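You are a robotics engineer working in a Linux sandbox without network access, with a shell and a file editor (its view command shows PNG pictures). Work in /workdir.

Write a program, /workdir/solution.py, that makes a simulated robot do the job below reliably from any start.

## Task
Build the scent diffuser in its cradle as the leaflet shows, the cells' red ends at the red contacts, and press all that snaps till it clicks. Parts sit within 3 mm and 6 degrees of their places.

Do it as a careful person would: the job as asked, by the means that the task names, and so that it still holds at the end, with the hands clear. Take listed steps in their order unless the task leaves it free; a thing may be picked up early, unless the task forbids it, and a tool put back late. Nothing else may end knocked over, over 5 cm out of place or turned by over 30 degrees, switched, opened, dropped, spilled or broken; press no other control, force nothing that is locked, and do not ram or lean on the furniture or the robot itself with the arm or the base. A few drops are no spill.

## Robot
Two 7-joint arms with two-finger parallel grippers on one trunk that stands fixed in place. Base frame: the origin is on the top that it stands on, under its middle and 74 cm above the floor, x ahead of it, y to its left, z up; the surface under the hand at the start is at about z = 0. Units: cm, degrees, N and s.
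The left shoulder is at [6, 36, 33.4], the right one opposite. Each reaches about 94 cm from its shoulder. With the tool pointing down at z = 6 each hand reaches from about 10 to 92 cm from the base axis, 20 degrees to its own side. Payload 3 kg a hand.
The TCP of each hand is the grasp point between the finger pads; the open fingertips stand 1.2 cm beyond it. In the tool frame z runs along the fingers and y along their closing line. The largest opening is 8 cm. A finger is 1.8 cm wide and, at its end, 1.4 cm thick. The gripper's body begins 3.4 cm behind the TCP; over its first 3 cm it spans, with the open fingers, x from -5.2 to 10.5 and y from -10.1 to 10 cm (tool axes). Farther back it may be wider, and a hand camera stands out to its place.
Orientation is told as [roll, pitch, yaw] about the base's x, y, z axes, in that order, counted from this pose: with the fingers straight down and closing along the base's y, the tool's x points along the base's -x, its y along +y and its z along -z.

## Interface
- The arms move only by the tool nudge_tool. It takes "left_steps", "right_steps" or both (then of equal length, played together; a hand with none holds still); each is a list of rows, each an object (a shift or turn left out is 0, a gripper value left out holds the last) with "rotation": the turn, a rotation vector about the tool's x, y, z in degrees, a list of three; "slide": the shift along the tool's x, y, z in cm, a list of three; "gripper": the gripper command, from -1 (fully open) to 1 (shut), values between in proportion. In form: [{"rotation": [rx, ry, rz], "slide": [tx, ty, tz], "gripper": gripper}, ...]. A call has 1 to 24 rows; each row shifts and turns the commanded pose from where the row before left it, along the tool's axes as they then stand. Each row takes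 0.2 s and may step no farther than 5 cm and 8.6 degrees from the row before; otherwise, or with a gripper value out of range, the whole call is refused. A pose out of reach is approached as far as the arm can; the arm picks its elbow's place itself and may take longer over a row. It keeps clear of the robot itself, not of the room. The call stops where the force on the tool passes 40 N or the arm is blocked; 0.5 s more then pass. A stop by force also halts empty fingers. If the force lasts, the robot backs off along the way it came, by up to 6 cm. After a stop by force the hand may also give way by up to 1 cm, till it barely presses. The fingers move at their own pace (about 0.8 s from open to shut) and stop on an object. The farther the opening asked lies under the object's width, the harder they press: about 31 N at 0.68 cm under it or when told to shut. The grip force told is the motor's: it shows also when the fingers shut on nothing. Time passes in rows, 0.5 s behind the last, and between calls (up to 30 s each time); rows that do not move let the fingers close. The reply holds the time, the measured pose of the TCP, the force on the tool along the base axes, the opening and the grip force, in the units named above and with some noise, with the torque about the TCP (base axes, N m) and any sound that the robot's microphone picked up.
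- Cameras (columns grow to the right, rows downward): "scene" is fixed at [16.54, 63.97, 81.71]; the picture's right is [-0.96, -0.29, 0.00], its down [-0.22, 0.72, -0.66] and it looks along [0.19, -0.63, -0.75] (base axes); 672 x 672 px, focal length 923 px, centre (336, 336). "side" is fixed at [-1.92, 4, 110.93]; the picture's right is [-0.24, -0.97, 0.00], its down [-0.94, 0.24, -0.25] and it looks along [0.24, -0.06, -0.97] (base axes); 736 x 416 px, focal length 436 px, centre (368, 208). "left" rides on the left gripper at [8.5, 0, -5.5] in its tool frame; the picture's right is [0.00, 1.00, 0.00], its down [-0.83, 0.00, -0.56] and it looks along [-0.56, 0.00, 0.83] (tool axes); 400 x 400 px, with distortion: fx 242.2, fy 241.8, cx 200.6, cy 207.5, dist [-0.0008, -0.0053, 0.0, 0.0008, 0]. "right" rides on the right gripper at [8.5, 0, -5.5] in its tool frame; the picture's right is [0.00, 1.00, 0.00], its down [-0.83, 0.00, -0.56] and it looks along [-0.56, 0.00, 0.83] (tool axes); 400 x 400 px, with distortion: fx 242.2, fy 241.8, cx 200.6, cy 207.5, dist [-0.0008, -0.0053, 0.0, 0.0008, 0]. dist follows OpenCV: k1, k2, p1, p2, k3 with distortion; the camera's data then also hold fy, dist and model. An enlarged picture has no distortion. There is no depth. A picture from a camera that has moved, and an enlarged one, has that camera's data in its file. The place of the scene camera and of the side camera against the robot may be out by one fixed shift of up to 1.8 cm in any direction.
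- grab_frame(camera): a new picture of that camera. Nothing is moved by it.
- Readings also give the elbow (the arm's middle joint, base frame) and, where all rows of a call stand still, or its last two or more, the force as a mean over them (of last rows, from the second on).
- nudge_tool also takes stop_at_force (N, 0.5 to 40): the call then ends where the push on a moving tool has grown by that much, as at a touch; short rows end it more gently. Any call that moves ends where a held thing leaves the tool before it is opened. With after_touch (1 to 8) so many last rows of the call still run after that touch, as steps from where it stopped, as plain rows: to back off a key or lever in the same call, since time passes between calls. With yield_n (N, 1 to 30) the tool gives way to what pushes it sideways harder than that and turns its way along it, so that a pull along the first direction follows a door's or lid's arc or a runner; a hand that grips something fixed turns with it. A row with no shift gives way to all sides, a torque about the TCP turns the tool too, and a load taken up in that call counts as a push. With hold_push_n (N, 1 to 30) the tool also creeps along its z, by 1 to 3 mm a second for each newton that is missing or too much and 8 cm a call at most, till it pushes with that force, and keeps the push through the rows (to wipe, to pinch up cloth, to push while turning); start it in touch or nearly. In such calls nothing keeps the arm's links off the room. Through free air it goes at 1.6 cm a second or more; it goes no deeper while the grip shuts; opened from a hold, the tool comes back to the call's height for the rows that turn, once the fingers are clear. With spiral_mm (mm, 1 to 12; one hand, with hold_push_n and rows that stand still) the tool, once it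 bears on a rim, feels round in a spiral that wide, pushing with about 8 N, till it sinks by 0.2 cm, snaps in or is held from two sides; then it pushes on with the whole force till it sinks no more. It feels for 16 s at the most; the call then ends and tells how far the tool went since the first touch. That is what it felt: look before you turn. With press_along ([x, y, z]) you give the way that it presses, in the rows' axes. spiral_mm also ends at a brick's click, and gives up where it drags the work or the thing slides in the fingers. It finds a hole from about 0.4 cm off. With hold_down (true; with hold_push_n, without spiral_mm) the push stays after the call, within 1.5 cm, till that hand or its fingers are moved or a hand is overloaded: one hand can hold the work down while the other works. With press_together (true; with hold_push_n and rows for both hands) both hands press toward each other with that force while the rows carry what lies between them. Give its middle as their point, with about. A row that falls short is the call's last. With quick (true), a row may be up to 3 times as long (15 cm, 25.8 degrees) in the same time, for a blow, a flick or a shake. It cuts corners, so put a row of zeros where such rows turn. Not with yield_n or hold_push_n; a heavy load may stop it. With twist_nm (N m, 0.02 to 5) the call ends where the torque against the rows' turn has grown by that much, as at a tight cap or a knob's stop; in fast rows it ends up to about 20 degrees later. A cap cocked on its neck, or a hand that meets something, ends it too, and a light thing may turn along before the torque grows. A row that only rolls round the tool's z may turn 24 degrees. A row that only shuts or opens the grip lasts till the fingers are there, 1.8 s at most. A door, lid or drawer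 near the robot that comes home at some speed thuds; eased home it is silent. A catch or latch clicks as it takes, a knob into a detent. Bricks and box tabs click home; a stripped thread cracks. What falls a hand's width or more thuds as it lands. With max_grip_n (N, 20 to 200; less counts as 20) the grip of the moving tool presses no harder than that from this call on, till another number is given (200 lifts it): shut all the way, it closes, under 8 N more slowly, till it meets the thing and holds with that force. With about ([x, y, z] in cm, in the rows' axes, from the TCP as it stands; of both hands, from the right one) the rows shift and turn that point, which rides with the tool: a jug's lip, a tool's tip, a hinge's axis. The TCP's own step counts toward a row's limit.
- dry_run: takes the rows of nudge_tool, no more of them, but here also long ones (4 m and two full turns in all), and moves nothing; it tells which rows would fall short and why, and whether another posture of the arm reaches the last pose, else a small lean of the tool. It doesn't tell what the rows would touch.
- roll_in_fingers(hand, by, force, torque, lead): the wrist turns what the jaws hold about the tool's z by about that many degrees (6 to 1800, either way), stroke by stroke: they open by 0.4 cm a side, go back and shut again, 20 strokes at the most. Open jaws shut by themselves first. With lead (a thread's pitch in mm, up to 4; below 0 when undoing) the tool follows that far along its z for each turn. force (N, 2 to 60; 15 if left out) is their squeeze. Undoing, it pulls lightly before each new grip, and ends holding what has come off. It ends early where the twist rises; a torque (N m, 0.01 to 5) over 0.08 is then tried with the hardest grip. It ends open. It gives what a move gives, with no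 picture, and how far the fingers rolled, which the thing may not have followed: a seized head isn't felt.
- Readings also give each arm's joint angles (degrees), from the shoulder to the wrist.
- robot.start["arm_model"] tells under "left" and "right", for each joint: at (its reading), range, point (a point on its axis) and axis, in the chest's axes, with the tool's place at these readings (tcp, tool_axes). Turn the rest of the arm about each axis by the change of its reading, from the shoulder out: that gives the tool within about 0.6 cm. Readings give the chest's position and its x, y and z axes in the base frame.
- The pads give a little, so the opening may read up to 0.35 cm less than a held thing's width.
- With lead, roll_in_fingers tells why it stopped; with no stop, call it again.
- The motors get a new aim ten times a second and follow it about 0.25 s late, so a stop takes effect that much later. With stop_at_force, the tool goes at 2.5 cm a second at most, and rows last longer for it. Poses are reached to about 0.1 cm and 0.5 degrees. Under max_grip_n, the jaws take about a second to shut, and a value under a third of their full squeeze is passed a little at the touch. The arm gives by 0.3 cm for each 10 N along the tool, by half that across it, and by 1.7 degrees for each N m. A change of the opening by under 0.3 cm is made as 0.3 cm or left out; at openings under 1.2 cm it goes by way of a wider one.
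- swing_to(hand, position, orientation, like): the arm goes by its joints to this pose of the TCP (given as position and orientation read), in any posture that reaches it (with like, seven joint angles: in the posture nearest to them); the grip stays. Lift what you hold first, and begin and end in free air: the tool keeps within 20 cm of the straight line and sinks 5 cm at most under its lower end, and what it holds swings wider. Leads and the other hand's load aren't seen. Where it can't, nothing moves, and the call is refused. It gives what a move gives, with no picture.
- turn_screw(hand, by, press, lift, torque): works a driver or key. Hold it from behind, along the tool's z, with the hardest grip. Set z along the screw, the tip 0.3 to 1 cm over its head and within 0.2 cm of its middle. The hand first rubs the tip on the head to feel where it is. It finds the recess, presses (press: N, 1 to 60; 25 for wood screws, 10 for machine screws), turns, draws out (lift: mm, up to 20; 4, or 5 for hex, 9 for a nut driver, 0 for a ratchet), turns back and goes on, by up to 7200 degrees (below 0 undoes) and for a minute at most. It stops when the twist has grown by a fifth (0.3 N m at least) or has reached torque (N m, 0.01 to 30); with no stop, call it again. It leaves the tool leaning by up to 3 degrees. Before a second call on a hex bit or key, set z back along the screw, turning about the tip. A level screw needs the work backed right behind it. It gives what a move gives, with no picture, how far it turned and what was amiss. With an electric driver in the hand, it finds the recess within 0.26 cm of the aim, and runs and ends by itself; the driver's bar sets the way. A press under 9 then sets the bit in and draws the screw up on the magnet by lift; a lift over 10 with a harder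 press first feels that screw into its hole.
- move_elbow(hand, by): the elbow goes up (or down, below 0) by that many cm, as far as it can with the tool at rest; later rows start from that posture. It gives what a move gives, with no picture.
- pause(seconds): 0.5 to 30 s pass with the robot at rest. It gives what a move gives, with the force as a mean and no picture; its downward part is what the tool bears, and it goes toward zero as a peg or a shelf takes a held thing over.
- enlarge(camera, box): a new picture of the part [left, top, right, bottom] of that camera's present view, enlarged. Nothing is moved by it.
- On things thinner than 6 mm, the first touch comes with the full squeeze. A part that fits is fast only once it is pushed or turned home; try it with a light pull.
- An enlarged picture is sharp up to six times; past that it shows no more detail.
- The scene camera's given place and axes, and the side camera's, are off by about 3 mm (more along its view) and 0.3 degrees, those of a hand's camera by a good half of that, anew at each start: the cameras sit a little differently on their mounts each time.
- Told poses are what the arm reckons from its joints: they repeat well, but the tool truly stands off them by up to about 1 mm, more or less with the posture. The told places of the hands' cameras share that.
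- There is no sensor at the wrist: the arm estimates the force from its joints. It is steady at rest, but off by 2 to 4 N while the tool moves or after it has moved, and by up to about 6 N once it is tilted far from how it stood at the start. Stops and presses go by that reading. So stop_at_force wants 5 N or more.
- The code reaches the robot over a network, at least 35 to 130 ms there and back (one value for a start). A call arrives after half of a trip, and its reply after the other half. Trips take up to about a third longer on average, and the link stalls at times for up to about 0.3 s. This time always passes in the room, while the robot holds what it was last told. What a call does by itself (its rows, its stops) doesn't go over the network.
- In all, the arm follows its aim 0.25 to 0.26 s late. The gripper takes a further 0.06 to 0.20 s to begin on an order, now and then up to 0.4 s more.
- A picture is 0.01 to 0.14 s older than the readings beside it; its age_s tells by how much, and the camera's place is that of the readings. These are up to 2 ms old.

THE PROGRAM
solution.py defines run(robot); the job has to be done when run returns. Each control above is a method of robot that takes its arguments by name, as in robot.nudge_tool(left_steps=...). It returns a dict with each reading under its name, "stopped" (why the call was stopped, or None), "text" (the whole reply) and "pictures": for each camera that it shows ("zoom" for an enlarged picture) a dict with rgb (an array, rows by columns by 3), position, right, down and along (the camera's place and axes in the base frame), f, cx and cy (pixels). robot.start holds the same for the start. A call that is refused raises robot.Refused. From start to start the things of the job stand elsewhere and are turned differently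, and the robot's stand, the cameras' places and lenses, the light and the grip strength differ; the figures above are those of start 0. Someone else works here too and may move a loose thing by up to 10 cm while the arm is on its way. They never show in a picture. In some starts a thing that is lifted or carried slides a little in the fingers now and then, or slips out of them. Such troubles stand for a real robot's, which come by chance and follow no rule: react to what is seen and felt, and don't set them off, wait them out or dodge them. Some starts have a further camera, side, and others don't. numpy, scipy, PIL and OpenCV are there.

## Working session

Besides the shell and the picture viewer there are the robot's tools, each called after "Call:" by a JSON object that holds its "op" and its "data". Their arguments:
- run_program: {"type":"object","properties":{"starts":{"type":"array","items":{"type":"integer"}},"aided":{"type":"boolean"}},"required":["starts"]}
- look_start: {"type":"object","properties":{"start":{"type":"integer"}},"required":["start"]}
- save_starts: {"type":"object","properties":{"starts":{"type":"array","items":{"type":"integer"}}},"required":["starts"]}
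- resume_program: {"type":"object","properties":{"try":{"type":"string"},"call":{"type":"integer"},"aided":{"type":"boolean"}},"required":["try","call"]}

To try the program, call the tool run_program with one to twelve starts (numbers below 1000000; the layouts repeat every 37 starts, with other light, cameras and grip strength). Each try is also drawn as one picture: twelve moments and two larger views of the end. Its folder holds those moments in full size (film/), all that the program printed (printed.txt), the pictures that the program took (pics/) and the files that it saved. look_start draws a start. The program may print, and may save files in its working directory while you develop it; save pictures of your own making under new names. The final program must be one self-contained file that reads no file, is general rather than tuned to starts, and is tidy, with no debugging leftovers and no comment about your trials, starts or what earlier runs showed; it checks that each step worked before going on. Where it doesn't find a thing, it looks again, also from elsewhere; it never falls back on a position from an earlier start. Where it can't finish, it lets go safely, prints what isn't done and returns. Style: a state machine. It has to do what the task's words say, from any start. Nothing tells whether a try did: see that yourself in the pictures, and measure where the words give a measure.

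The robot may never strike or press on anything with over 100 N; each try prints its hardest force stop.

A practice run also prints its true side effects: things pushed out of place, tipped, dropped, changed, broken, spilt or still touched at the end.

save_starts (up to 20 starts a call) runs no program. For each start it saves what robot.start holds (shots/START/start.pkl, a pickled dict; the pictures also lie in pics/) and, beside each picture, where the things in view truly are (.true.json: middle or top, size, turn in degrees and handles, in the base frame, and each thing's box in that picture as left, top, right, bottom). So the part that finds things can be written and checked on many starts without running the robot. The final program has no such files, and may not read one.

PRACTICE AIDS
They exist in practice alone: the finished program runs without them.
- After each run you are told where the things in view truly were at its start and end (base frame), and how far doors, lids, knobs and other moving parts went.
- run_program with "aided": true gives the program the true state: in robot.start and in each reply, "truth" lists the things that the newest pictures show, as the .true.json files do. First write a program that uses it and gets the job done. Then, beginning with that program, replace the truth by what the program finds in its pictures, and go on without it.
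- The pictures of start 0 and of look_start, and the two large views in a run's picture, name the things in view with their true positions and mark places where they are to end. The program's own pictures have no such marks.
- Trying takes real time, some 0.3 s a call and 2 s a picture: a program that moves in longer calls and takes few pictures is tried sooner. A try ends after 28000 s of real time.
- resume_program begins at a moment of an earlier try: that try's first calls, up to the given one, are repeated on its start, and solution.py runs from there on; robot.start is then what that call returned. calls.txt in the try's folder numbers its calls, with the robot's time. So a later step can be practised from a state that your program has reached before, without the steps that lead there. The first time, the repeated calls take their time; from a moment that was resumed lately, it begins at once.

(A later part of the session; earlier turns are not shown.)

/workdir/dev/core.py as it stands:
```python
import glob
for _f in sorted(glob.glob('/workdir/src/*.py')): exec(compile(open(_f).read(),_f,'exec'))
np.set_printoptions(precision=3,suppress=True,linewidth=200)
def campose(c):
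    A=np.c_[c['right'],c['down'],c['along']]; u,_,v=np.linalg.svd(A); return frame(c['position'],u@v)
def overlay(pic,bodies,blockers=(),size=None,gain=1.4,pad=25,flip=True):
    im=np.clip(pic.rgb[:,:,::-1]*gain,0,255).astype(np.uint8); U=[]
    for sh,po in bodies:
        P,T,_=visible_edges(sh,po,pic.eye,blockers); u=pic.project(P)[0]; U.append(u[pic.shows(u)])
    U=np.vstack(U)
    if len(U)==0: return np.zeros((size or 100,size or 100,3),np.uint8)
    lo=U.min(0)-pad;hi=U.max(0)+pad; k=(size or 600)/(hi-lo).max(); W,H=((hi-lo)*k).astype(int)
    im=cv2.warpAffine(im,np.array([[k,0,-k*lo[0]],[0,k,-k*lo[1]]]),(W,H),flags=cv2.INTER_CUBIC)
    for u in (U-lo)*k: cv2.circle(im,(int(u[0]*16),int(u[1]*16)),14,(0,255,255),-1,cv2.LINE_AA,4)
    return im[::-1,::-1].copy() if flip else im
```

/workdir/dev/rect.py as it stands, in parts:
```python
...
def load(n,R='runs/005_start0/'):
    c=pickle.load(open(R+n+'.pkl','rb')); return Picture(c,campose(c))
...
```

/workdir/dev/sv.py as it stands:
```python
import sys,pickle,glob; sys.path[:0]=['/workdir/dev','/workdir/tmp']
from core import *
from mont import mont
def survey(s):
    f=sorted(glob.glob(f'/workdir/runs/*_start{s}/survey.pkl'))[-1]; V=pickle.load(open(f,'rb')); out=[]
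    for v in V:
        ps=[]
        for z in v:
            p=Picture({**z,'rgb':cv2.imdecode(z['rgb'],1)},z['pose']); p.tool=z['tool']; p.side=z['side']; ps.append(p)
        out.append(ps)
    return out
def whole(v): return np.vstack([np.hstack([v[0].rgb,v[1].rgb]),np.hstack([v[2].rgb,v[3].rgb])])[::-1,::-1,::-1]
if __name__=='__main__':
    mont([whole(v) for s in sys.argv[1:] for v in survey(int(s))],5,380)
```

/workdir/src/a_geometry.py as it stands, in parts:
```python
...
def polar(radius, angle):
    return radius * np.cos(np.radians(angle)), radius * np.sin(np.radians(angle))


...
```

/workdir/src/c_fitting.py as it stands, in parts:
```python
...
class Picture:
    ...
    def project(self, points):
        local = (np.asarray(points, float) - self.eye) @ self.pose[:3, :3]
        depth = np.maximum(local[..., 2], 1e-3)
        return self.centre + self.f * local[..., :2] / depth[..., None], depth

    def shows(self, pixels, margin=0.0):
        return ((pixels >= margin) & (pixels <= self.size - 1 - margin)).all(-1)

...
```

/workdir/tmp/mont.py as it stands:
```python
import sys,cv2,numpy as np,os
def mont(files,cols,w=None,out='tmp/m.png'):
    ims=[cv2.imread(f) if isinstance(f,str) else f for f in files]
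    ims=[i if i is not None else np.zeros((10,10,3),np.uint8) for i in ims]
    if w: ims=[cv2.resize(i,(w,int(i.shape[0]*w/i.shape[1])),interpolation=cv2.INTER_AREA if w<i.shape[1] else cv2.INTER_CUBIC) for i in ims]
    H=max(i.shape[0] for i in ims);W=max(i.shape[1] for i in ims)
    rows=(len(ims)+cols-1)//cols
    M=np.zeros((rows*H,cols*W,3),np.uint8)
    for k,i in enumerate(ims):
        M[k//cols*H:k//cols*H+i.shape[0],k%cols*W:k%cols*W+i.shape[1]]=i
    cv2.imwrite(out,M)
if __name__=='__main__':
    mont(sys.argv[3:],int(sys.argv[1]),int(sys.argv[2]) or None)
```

View /workdir/tmp/m.png

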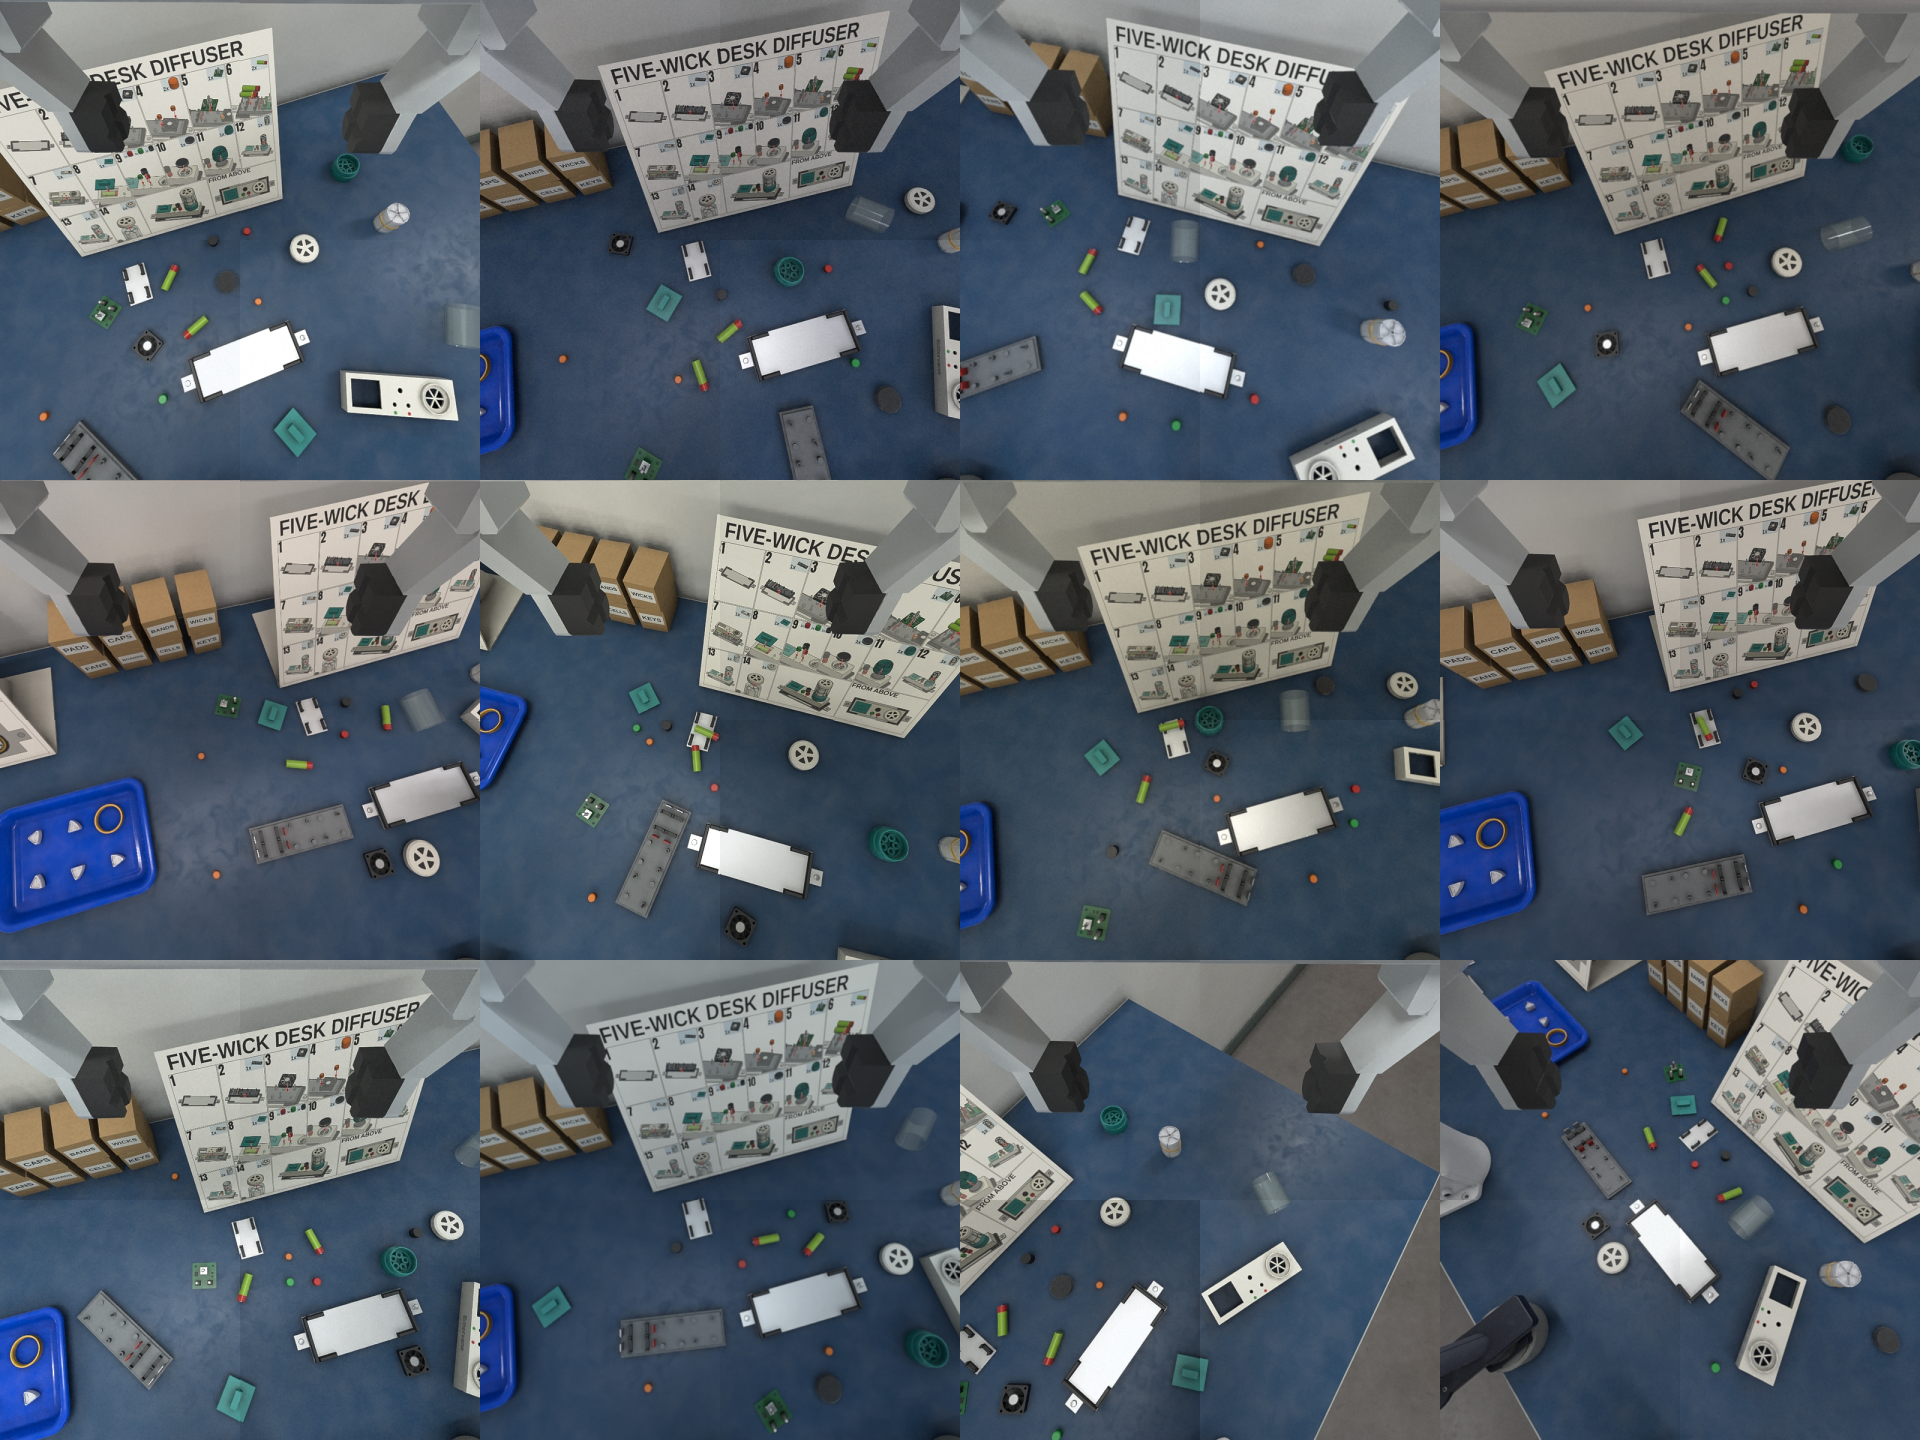

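```bash
cd /workdir; cat > dev/tr.py <<'E'
from sv import *
NAME={'diffuser chassis':'chassis','small fan':'fan','fan retainer':'retainer','circuit board':'board','battery cell':'cell','diffuser cover':'cover','battery hatch':'hatch','red key cap':'red cap','green key cap':'green cap','speed knob':'knob','filter pad':'filter','turret cup':'cup','scented tube bundle':'bundle','clear sleeve':'sleeve','vent cap':'vent cap'}
ALL=pickle.load(open('/workdir/tmp/allt.pkl','rb'))
def truth(s): return [(NAME[t['name']],t) for t in ALL[s%37] if t['name'] in NAME]
STARTS=sorted({int(f.split('_start')[1].split('/')[0]) for f in glob.glob('/workdir/runs/*/survey.pkl')}-{0,1})
E
cat > tmp/t.py <<'E'
import sys; sys.path[:0]=['/workdir/dev']
from tr import *
def feats(rgb):
    L=np.log(cv2.GaussianBlur(rgb.astype(np.float32),(0,0),1.0)+6)
    return np.dstack([L.mean(2),L[...,2]-L[...,0],L[...,1]-(L[...,0]+L[...,2])/2])
R={}; TB=[]
for s in STARTS:
    for v in survey(s):
        for p in v:
            F=feats(p.rgb); m=(F[...,1]>.33)&(F[...,1]<1.15)&(np.abs(F[...,2])<.15)
            if m.mean()<.1: continue
            t=np.median(F[m],0); TB.append([s,p.side=='left',*t,*np.percentile(F[m][:,1],[2,98]),*np.percentile(F[m][:,2],[2,98])])
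            for n,q in truth(s):
                c=np.array([*q['centre'][:2],q['foot_top_z'][1]*.8]); 
                if n in('cover','cell'): c[:2]+=polar(2.5 if n=='cover' else -.8,q['yaw'])
                if n in('board','fan','chassis'): c[:2]+=polar(1.5,q['yaw']+(0 if n!='fan' else 45)); c[2]=.5
                if n=='sleeve': c[2]=2.8
                u=p.project(c)[0]
                if p.shows(u,8) and c[:2]@[0,0]==0 and (p.centre[1]<250 or u[1]<170 and 0): 
                    f=F[int(u[1])-1:int(u[1])+3,int(u[0])-1:int(u[0])+3].reshape(-1,3); R.setdefault(n,[]).append(np.r_[np.median(f,0)-t,np.median(f,0)[1:]])
TB=np.array(TB); 
for s in STARTS:
    for k in (0,1): print(s,k,np.median(TB[(TB[:,0]==s)&(TB[:,1]==k)][:,2:],0).round(2),end=' | ')
    print()
for n,r in R.items(): print(f'{n:10s}',len(r),*np.percentile(r,[8,50,92],axis=0).T.round(2))
E
python3 tmp/t.py
```

```text
40 0 [ 4.43  0.47  0.01  0.34  0.62 -0.01  0.04] | 40 1 [ 4.34  0.5   0.    0.35  0.61 -0.02  0.03] | 
45 0 [ 4.1   0.59 -0.01  0.44  0.69 -0.02  0.02] | 45 1 [ 4.17  0.55 -0.    0.41  0.66 -0.03  0.03] | 
47 0 [ 4.34  0.56  0.01  0.43  0.67 -0.01  0.04] | 47 1 [ 4.25  0.55 -0.    0.42  0.65 -0.02  0.02] | 
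49 0 [4.18 0.48 0.03 0.36 0.6  0.01 0.05] | 49 1 [ 4.15  0.47  0.01  0.35  0.59 -0.01  0.04] | 
52 0 [ 4.27  0.52  0.01  0.4   0.64 -0.01  0.04] | 52 1 [ 4.35  0.48 -0.    0.36  0.58 -0.02  0.02] | 
57 0 [4.28 0.5  0.03 0.38 0.6  0.01 0.06] | 57 1 [4.26 0.48 0.02 0.36 0.59 0.   0.05] | 
58 0 [4.24 0.46 0.02 0.35 0.57 0.   0.05] | 58 1 [4.23 0.46 0.04 0.35 0.57 0.01 0.06] | 
60 0 [ 4.23  0.52  0.02  0.39  0.63 -0.    0.04] | 60 1 [ 4.17  0.49  0.01  0.36  0.6  -0.01  0.03] | 
65 0 [4.44 0.53 0.02 0.42 0.63 0.   0.05] | 65 1 [ 4.42  0.52  0.02  0.39  0.64 -0.    0.05] | 
66 0 [4.19 0.63 0.02 0.48 0.74 0.01 0.05] | 66 1 [ 4.16  0.61  0.02  0.46  0.72 -0.    0.05] | 
chassis    8 [-0.38  0.4   0.47] [-0.52 -0.49 -0.45] [-0.02 -0.01 -0.  ] [0.01 0.02 0.08] [-0.    0.01  0.02]
fan        11 [-0.97 -0.33 -0.13] [-0.54 -0.52 -0.45] [-0.04 -0.02 -0.01] [-0.04  0.05  0.14] [-0.02 -0.    0.01]
board      14 [-0.29 -0.16 -0.04] [-0.4  -0.35 -0.26] [0.15 0.38 0.46] [0.1 0.2 0.3] [0.18 0.39 0.45]
filter     10 [-0.14 -0.05  0.19] [-0.54 -0.5  -0.46] [-0.01 -0.01 -0.  ] [-0.04 -0.02  0.04] [-0.01  0.01  0.03]
retainer   18 [-0.06  0.42  0.54] [-1.67 -1.48 -0.53] [-0.06 -0.01  0.03] [-1.15 -0.98  0.02] [-0.05  0.    0.04]
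cell       28 [0.3  0.47 0.59] [-1.24 -1.14 -0.92] [0.39 0.52 0.57] [-0.73 -0.59 -0.39] [0.41 0.54 0.59]
hatch      14 [0.26 0.33 0.36] [-0.13  0.18  0.23] [0.18 0.36 0.4 ] [0.32 0.69 0.83] [0.18 0.38 0.42]
knob       17 [-0.29 -0.19 -0.08] [-0.53 -0.51 -0.47] [-0.02 -0.02 -0.01] [-0.03  0.02  0.08] [-0.02 -0.    0.02]
green cap  8 [0.19 0.24 0.37] [-0.33 -0.31 -0.26] [0.53 0.62 0.72] [0.19 0.21 0.28] [0.54 0.64 0.73]
red cap    14 [0.06 0.14 0.28] [-1.65 -1.49 -1.19] [-0.51 -0.46 -0.37] [-1.13 -0.97 -0.74] [-0.49 -0.44 -0.35]
sleeve     21 [0.41 0.48 0.71] [-0.48 -0.4  -0.35] [0.   0.02 0.03] [0.04 0.11 0.22] [0.01 0.04 0.05]
bundle     12 [0.62 0.74 0.92] [-0.54 -0.49 -0.47] [-0.03 -0.02 -0.01] [-0.04  0.01  0.08] [-0.02  0.    0.02]
cup        12 [-0.57 -0.23  0.03] [-0.01  0.19  0.44] [0.26 0.36 0.5 ] [0.45 0.69 0.96] [0.26 0.38 0.53]
cover      6 [0.9  0.96 1.05] [-0.63 -0.58 -0.55] [0.   0.01 0.01] [-0.12 -0.09  0.01] [0.   0.02 0.04]
```

```bash
cd /workdir; cat > tmp/t.py <<'E'
import sys; sys.path[:0]=['/workdir/dev']
from tr import *
def ortho(views,c,half,z,n=460):
    g=np.stack(np.meshgrid(np.linspace(half,-half,n),np.linspace(half,-half,n),indexing='ij'),-1)+c
    P=np.dstack([g,np.full((n,n),z)]); im=np.zeros((n,n,3),np.uint8)
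    for p in views:
        u=p.project(P)[0].astype(np.float32); m=p.shows(u,-.5); im[m]=cv2.remap(p.rgb,u[...,0],u[...,1],cv2.INTER_CUBIC,borderMode=cv2.BORDER_REPLICATE)[m]
    return np.clip(im[:,:,::-1]*1.3,0,255).astype(np.uint8)
ims=[]
for s,c,ks in((57,(47.5,-21.5),(5,6,7)),(58,(49,29),(0,1,2)),(60,(49,19),(0,1)),(65,(50,28),(1,7))):
    V=survey(s)
    for k in ks: ims.append(ortho(V[k],c,6,.5))
V=survey(52); ims+=[ortho(V[7],(3,0),15,0),ortho(V[0],(3,0),15,0)]
mont(ims,4)
E
python3 tmp/t.py
```

```text
(no output)
```

View /workdir/tmp/m.png

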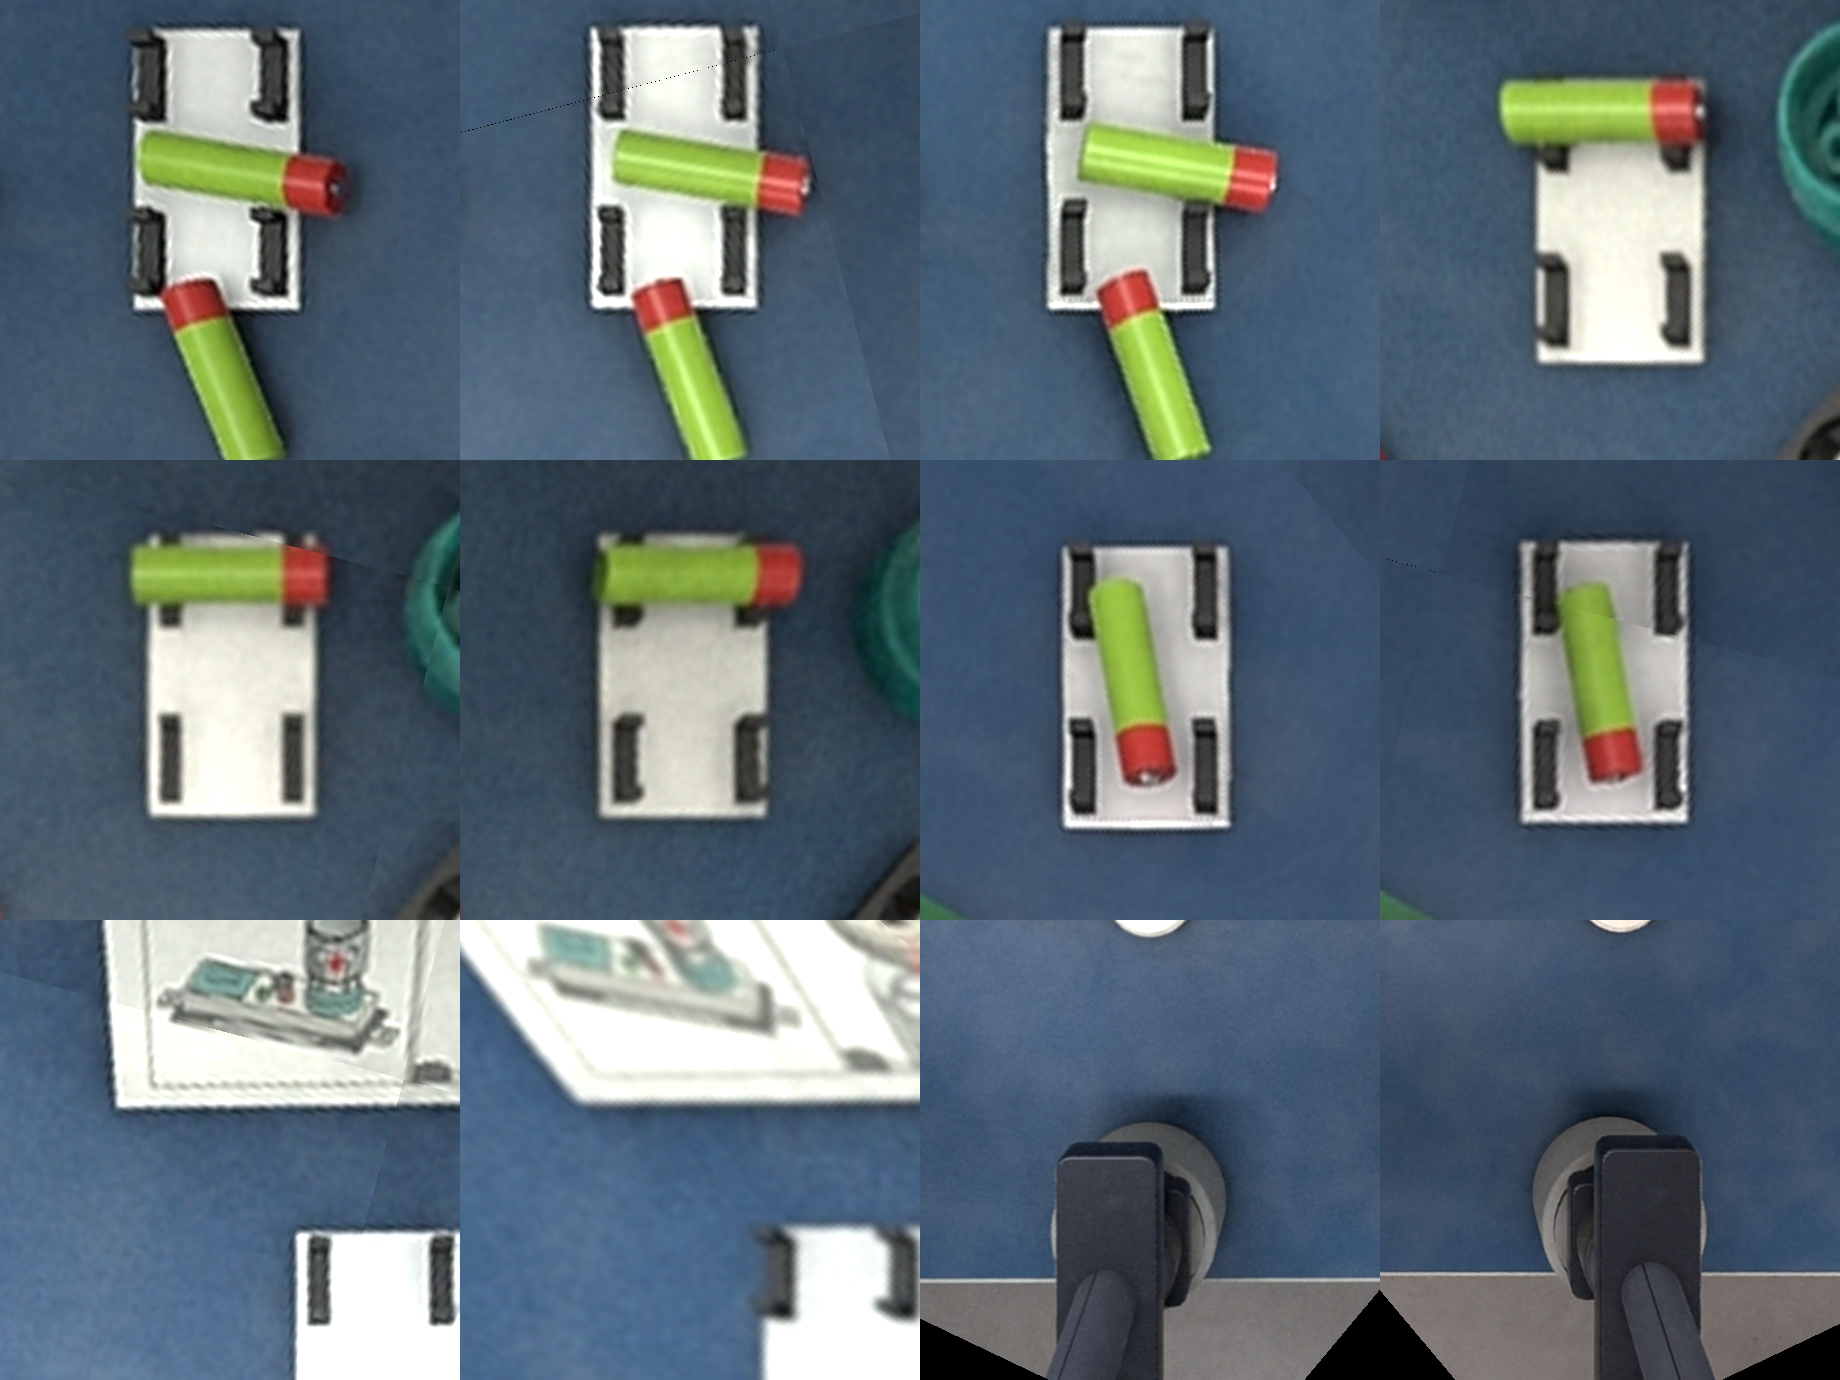

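```bash
cd /workdir && ls && wc -l src/*.py dev/*.py && cat src/a_geometry.py
```

```text
dev
pics
runs
shots
solution.py
src
start0
tmp
  236 src/a_geometry.py
  130 src/b_shapes.py
  159 src/c_fitting.py
  156 src/d_hand.py
   40 dev/cal1.py
   50 dev/cal2.py
   15 dev/core.py
   60 dev/dl.py
  146 dev/exp.py
  124 dev/pfit.py
   29 dev/pfit2.py
   17 dev/rect.py
   42 dev/refine.py
   14 dev/sv.py
    5 dev/tr.py
 1223 total
import itertools
from dataclasses import dataclass, field
from functools import cached_property

import cv2
import numpy as np
from scipy import ndimage
from scipy.spatial.transform import Rotation

# ----------------------------------------------------------------------------
# Poses: 4 x 4 matrices, lengths in cm, angles in degrees
# ----------------------------------------------------------------------------

UP = np.array([0.0, 0.0, 1.0])
POINTING_DOWN = np.diag([-1.0, 1.0, -1.0])


def frame(place=(0, 0, 0), axes=np.eye(3)):
    pose = np.eye(4)
    pose[:3, :3], pose[:3, 3] = axes, place
    return pose


def turn(vector):
    return Rotation.from_rotvec(np.array(vector, float), degrees=True).as_matrix()


def turn_of(axes):
    return Rotation.from_matrix(axes).as_rotvec(degrees=True)


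def flat(x=0.0, y=0.0, z=0.0, yaw=0.0):
    return frame((x, y, z), turn((0, 0, yaw)))


def inverse(pose):
    return frame(-pose[:3, :3].T @ pose[:3, 3], pose[:3, :3].T)


def carry(pose, points):
    return np.asarray(points, float) @ pose[:3, :3].T + pose[:3, 3]


def shifted(pose, step):
    """The pose moved by step[:3] and turned in place by step[3:], both in base axes."""
    step = np.r_[step, np.zeros(6 - len(step))]
    return frame(pose[:3, 3] + step[:3], turn(step[3:]) @ pose[:3, :3])


def step_between(start, end):
    return np.r_[end[:3, 3] - start[:3, 3], turn_of(end[:3, :3] @ start[:3, :3].T)]


def heading(vector):
    return float(np.degrees(np.arctan2(vector[1], vector[0])))


def wrapped(angle, period=360.0):
    return (angle + period / 2) % period - period / 2


def angle_between(a, b):
    return float(np.degrees(np.arctan2(np.linalg.norm(np.cross(a, b)), np.dot(a, b))))


def unit(vector):
    return vector / np.maximum(np.linalg.norm(vector, axis=-1, keepdims=True), 1e-9)


def polar(radius, angle):
    return radius * np.cos(np.radians(angle)), radius * np.sin(np.radians(angle))


def spread(xy, z, tilt, yaw):
    """Covariance of a pose, from its standard deviations."""
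    return np.diag(np.square([xy, xy, z, tilt, tilt, yaw]).astype(float))


# ----------------------------------------------------------------------------
# Shapes: the edges that a thing shows, and the solids that hide edges
# ----------------------------------------------------------------------------

class Shape:
    def __init__(self, pitch=0.2):
        self.pitch = pitch
        self.points, self.tangents = np.zeros((0, 3)), np.zeros((0, 3))
        self.boxes, self.cones, self.flanks = [], [], []

    def _count(self, length, least):
        return max(least, int(length / self.pitch + 0.437))

    def _add(self, points, tangents):
        self.points = np.vstack([self.points, points])
        self.tangents = np.vstack([self.tangents, np.broadcast_to(tangents, points.shape)])
        return self

    def line(self, a, b, margin=0.06):
        a, b = np.array(a, float), np.array(b, float)
        length = np.linalg.norm(b - a)
        share = min(margin / length, 0.3)
        return self._add(a + np.outer(np.linspace(share, 1 - share, self._count(length, 2)), b - a), unit(b - a))

    def loop(self, corners, z, margin=0.06):
        for a, b in zip(corners, corners[1:] + corners[:1]):
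            self.line((*a, z), (*b, z), margin)
        return self

    def rectangle(self, x, y, z, margin=0.06):
        return self.loop([(x[0], y[0]), (x[1], y[0]), (x[1], y[1]), (x[0], y[1])], z, margin)

    def arc(self, radius, z, at=(0, 0), start=0.0, end=360.0):
        count = self._count(np.radians(end - start) * radius, max(2, int((end - start) / 30)))
        angles = start + (np.arange(count) + 0.5) * (end - start) / count
        c, s = polar(1.0, angles)
        return self._add(np.c_[at[0] + radius * c, at[1] + radius * s, np.full(count, z)], np.c_[-s, c, 0 * c])

    def block(self, x, y, z):
        """A box that only hides."""
        self.boxes.append(np.sort([x, y, z], axis=1).T)
        return self

    def box(self, x, y, z, margin=0.06, foot=True, posts=True):
        self.rectangle(x, y, z[1], margin)
        if foot:
            self.rectangle(x, y, z[0], margin)
        if posts:
            for corner in itertools.product(x, y):
                self.line((*corner, z[0]), (*corner, z[1]))
        return self.block(x, y, z)

    def lathe(self, profile, at=(0, 0), rims=None):
        """A turned body; the profile of (radius, z) runs up its outside."""
        for i, (radius, z) in enumerate(profile):
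            if radius > 0 and (rims is None or i in rims):
                self.arc(radius, z, at)
        for (r0, z0), (r1, z1) in zip(profile, profile[1:]):
            self.cones.append((*at, r0, z0, r1, z1))
            if z1 - z0 > 0.25:
                self.flanks.append((*at, r0, z0, r1, z1))
        return self

    def post(self, radius, z, at=(0, 0), chamfer=0.0, foot=True):
        top = [(radius, z[1] - chamfer), (radius - chamfer, z[1])] if chamfer else [(radius, z[1])]
        return self.lathe([(0, z[0]), (radius, z[0]), *top, (0, z[1])], at, (1, 2, 3) if foot else (2, 3))

    @cached_property
    def skin(self):
        """Points all over the surface, about half a cm apart."""
        points = [self.points]
        for low, high in self.boxes:
            x, y = (np.linspace(a, b, 2 + int((b - a) / 0.7)) for a, b in zip(low[:2], high[:2]))
            points.append(list(itertools.product(x, y, high[2:])))
        for x, y, r0, z0, r1, z1 in self.cones:
            for share in np.linspace(0, 1, 2 + int(np.hypot(r1 - r0, z1 - z0) / 0.6)):
                radius = r0 + share * (r1 - r0)
                c, s = polar(radius, np.linspace(0, 360, 4 + int(14 * radius), endpoint=False))
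                points.append(np.c_[x + c, y + s, np.full(len(c), z0 + share * (z1 - z0))])
        points = np.vstack(points)
        return points[np.unique(np.round(points / 0.3), axis=0, return_index=True)[1]]

    def edges(self, eye):
        """Edge points and their directions, with the outlines of round bodies as seen from the eye."""
        points, tangents = [self.points], [self.tangents]
        for x, y, r0, z0, r1, z1 in self.flanks:
            away = max(np.hypot(eye[0] - x, eye[1] - y), 1e-6)
            cosine = (r0 + (r1 - r0) * (eye[2] - z0) / (z1 - z0)) / away
            if abs(cosine) < 1:
                shares = np.linspace(0.15, 0.85, self._count(z1 - z0, 2))
                for side in (-1, 1):
                    c, s = polar(1.0, heading(eye[:2] - (x, y)) + side * np.degrees(np.arccos(cosine)))
                    a, b = np.array([x + r0 * c, y + r0 * s, z0]), np.array([x + r1 * c, y + r1 * s, z1])
                    points.append(a + np.outer(shares, b - a))
                    tangents.append(np.tile(unit(b - a), (len(shares), 1)))
        return np.vstack(points), np.vstack(tangents)

    def hides(self, points, eye, swell=-0.012):
        """Which of the points lie behind one of the solids."""
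        rays = eye - points
        reach = np.linalg.norm(rays, axis=1)[:, None]
        rays = rays / reach
        rays[np.abs(rays) < 1e-9] = 1e-9
        hidden = np.zeros(len(points), bool)
        if self.boxes:
            boxes = np.array(self.boxes) + np.array([-swell, swell])[:, None]
            t = (boxes[None] - points[:, None, None]) / rays[:, None, None]
            enter, leave = t.min(2).max(2), t.max(2).min(2)
            hidden |= ((leave > np.maximum(enter, 0)) & (enter < reach)).any(1)
        if self.cones:
            x, y, r0, z0, r1, z1 = np.array(self.cones, float).T
            px, py, pz = points[:, :1] - x, points[:, 1:2] - y, points[:, 2:] - z0
            dx, dy, dz = rays[:, :1], rays[:, 1:2], rays[:, 2:]
            level = np.abs(z1 - z0) < 1e-6
            t = -pz / dz
            radius = np.hypot(px + t * dx, py + t * dy)
            inside = (radius > np.minimum(r0, r1) - swell - 0.013) & (radius < np.maximum(r0, r1) + swell)
            hidden |= (level & inside & (t > 0.04) & (t < reach)).any(1)
            rise = np.where(level, 1.0, z1 - z0)
            slope = (r1 - r0) / rise
            here = r0 + swell * np.sign(rise) + slope * pz
            a = dx ** 2 + dy ** 2 - (slope * dz) ** 2 + 1e-12
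            b = px * dx + py * dy - here * slope * dz
            square = b ** 2 - a * (px ** 2 + py ** 2 - here ** 2)
            for sign in (-1, 1):
                t = (-b + sign * np.sqrt(np.maximum(square, 0))) / a
                share = (pz + t * dz) / rise
                hidden |= (~level & (square > 0) & (t > 0.06) & (t < reach) & (share > 0) & (share < 1)).any(1)
        return hidden


class Group:
    """Shapes that keep their poses toward each other."""

    def __init__(self, *members):
        self.members = members

    def edges(self, eye):
        each = [(shape.edges(carry(inverse(pose), eye)), pose) for shape, pose in self.members]
        return (np.vstack([carry(pose, points) for (points, _), pose in each]),
                np.vstack([tangents @ pose[:3, :3].T for (_, tangents), pose in each]))

    def hides(self, points, eye, swell=-0.012):
        return hidden_by(self.members, points, eye, swell)

    @cached_property
    def skin(self):
        return np.vstack([carry(pose, shape.skin) for shape, pose in self.members])


def hidden_by(bodies, points, eye, swell):
    hidden = np.zeros(len(points), bool)
    for shape, pose in bodies:
        back = inverse(pose)
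        hidden |= shape.hides(carry(back, points), carry(back, eye), swell)
    return hidden
```

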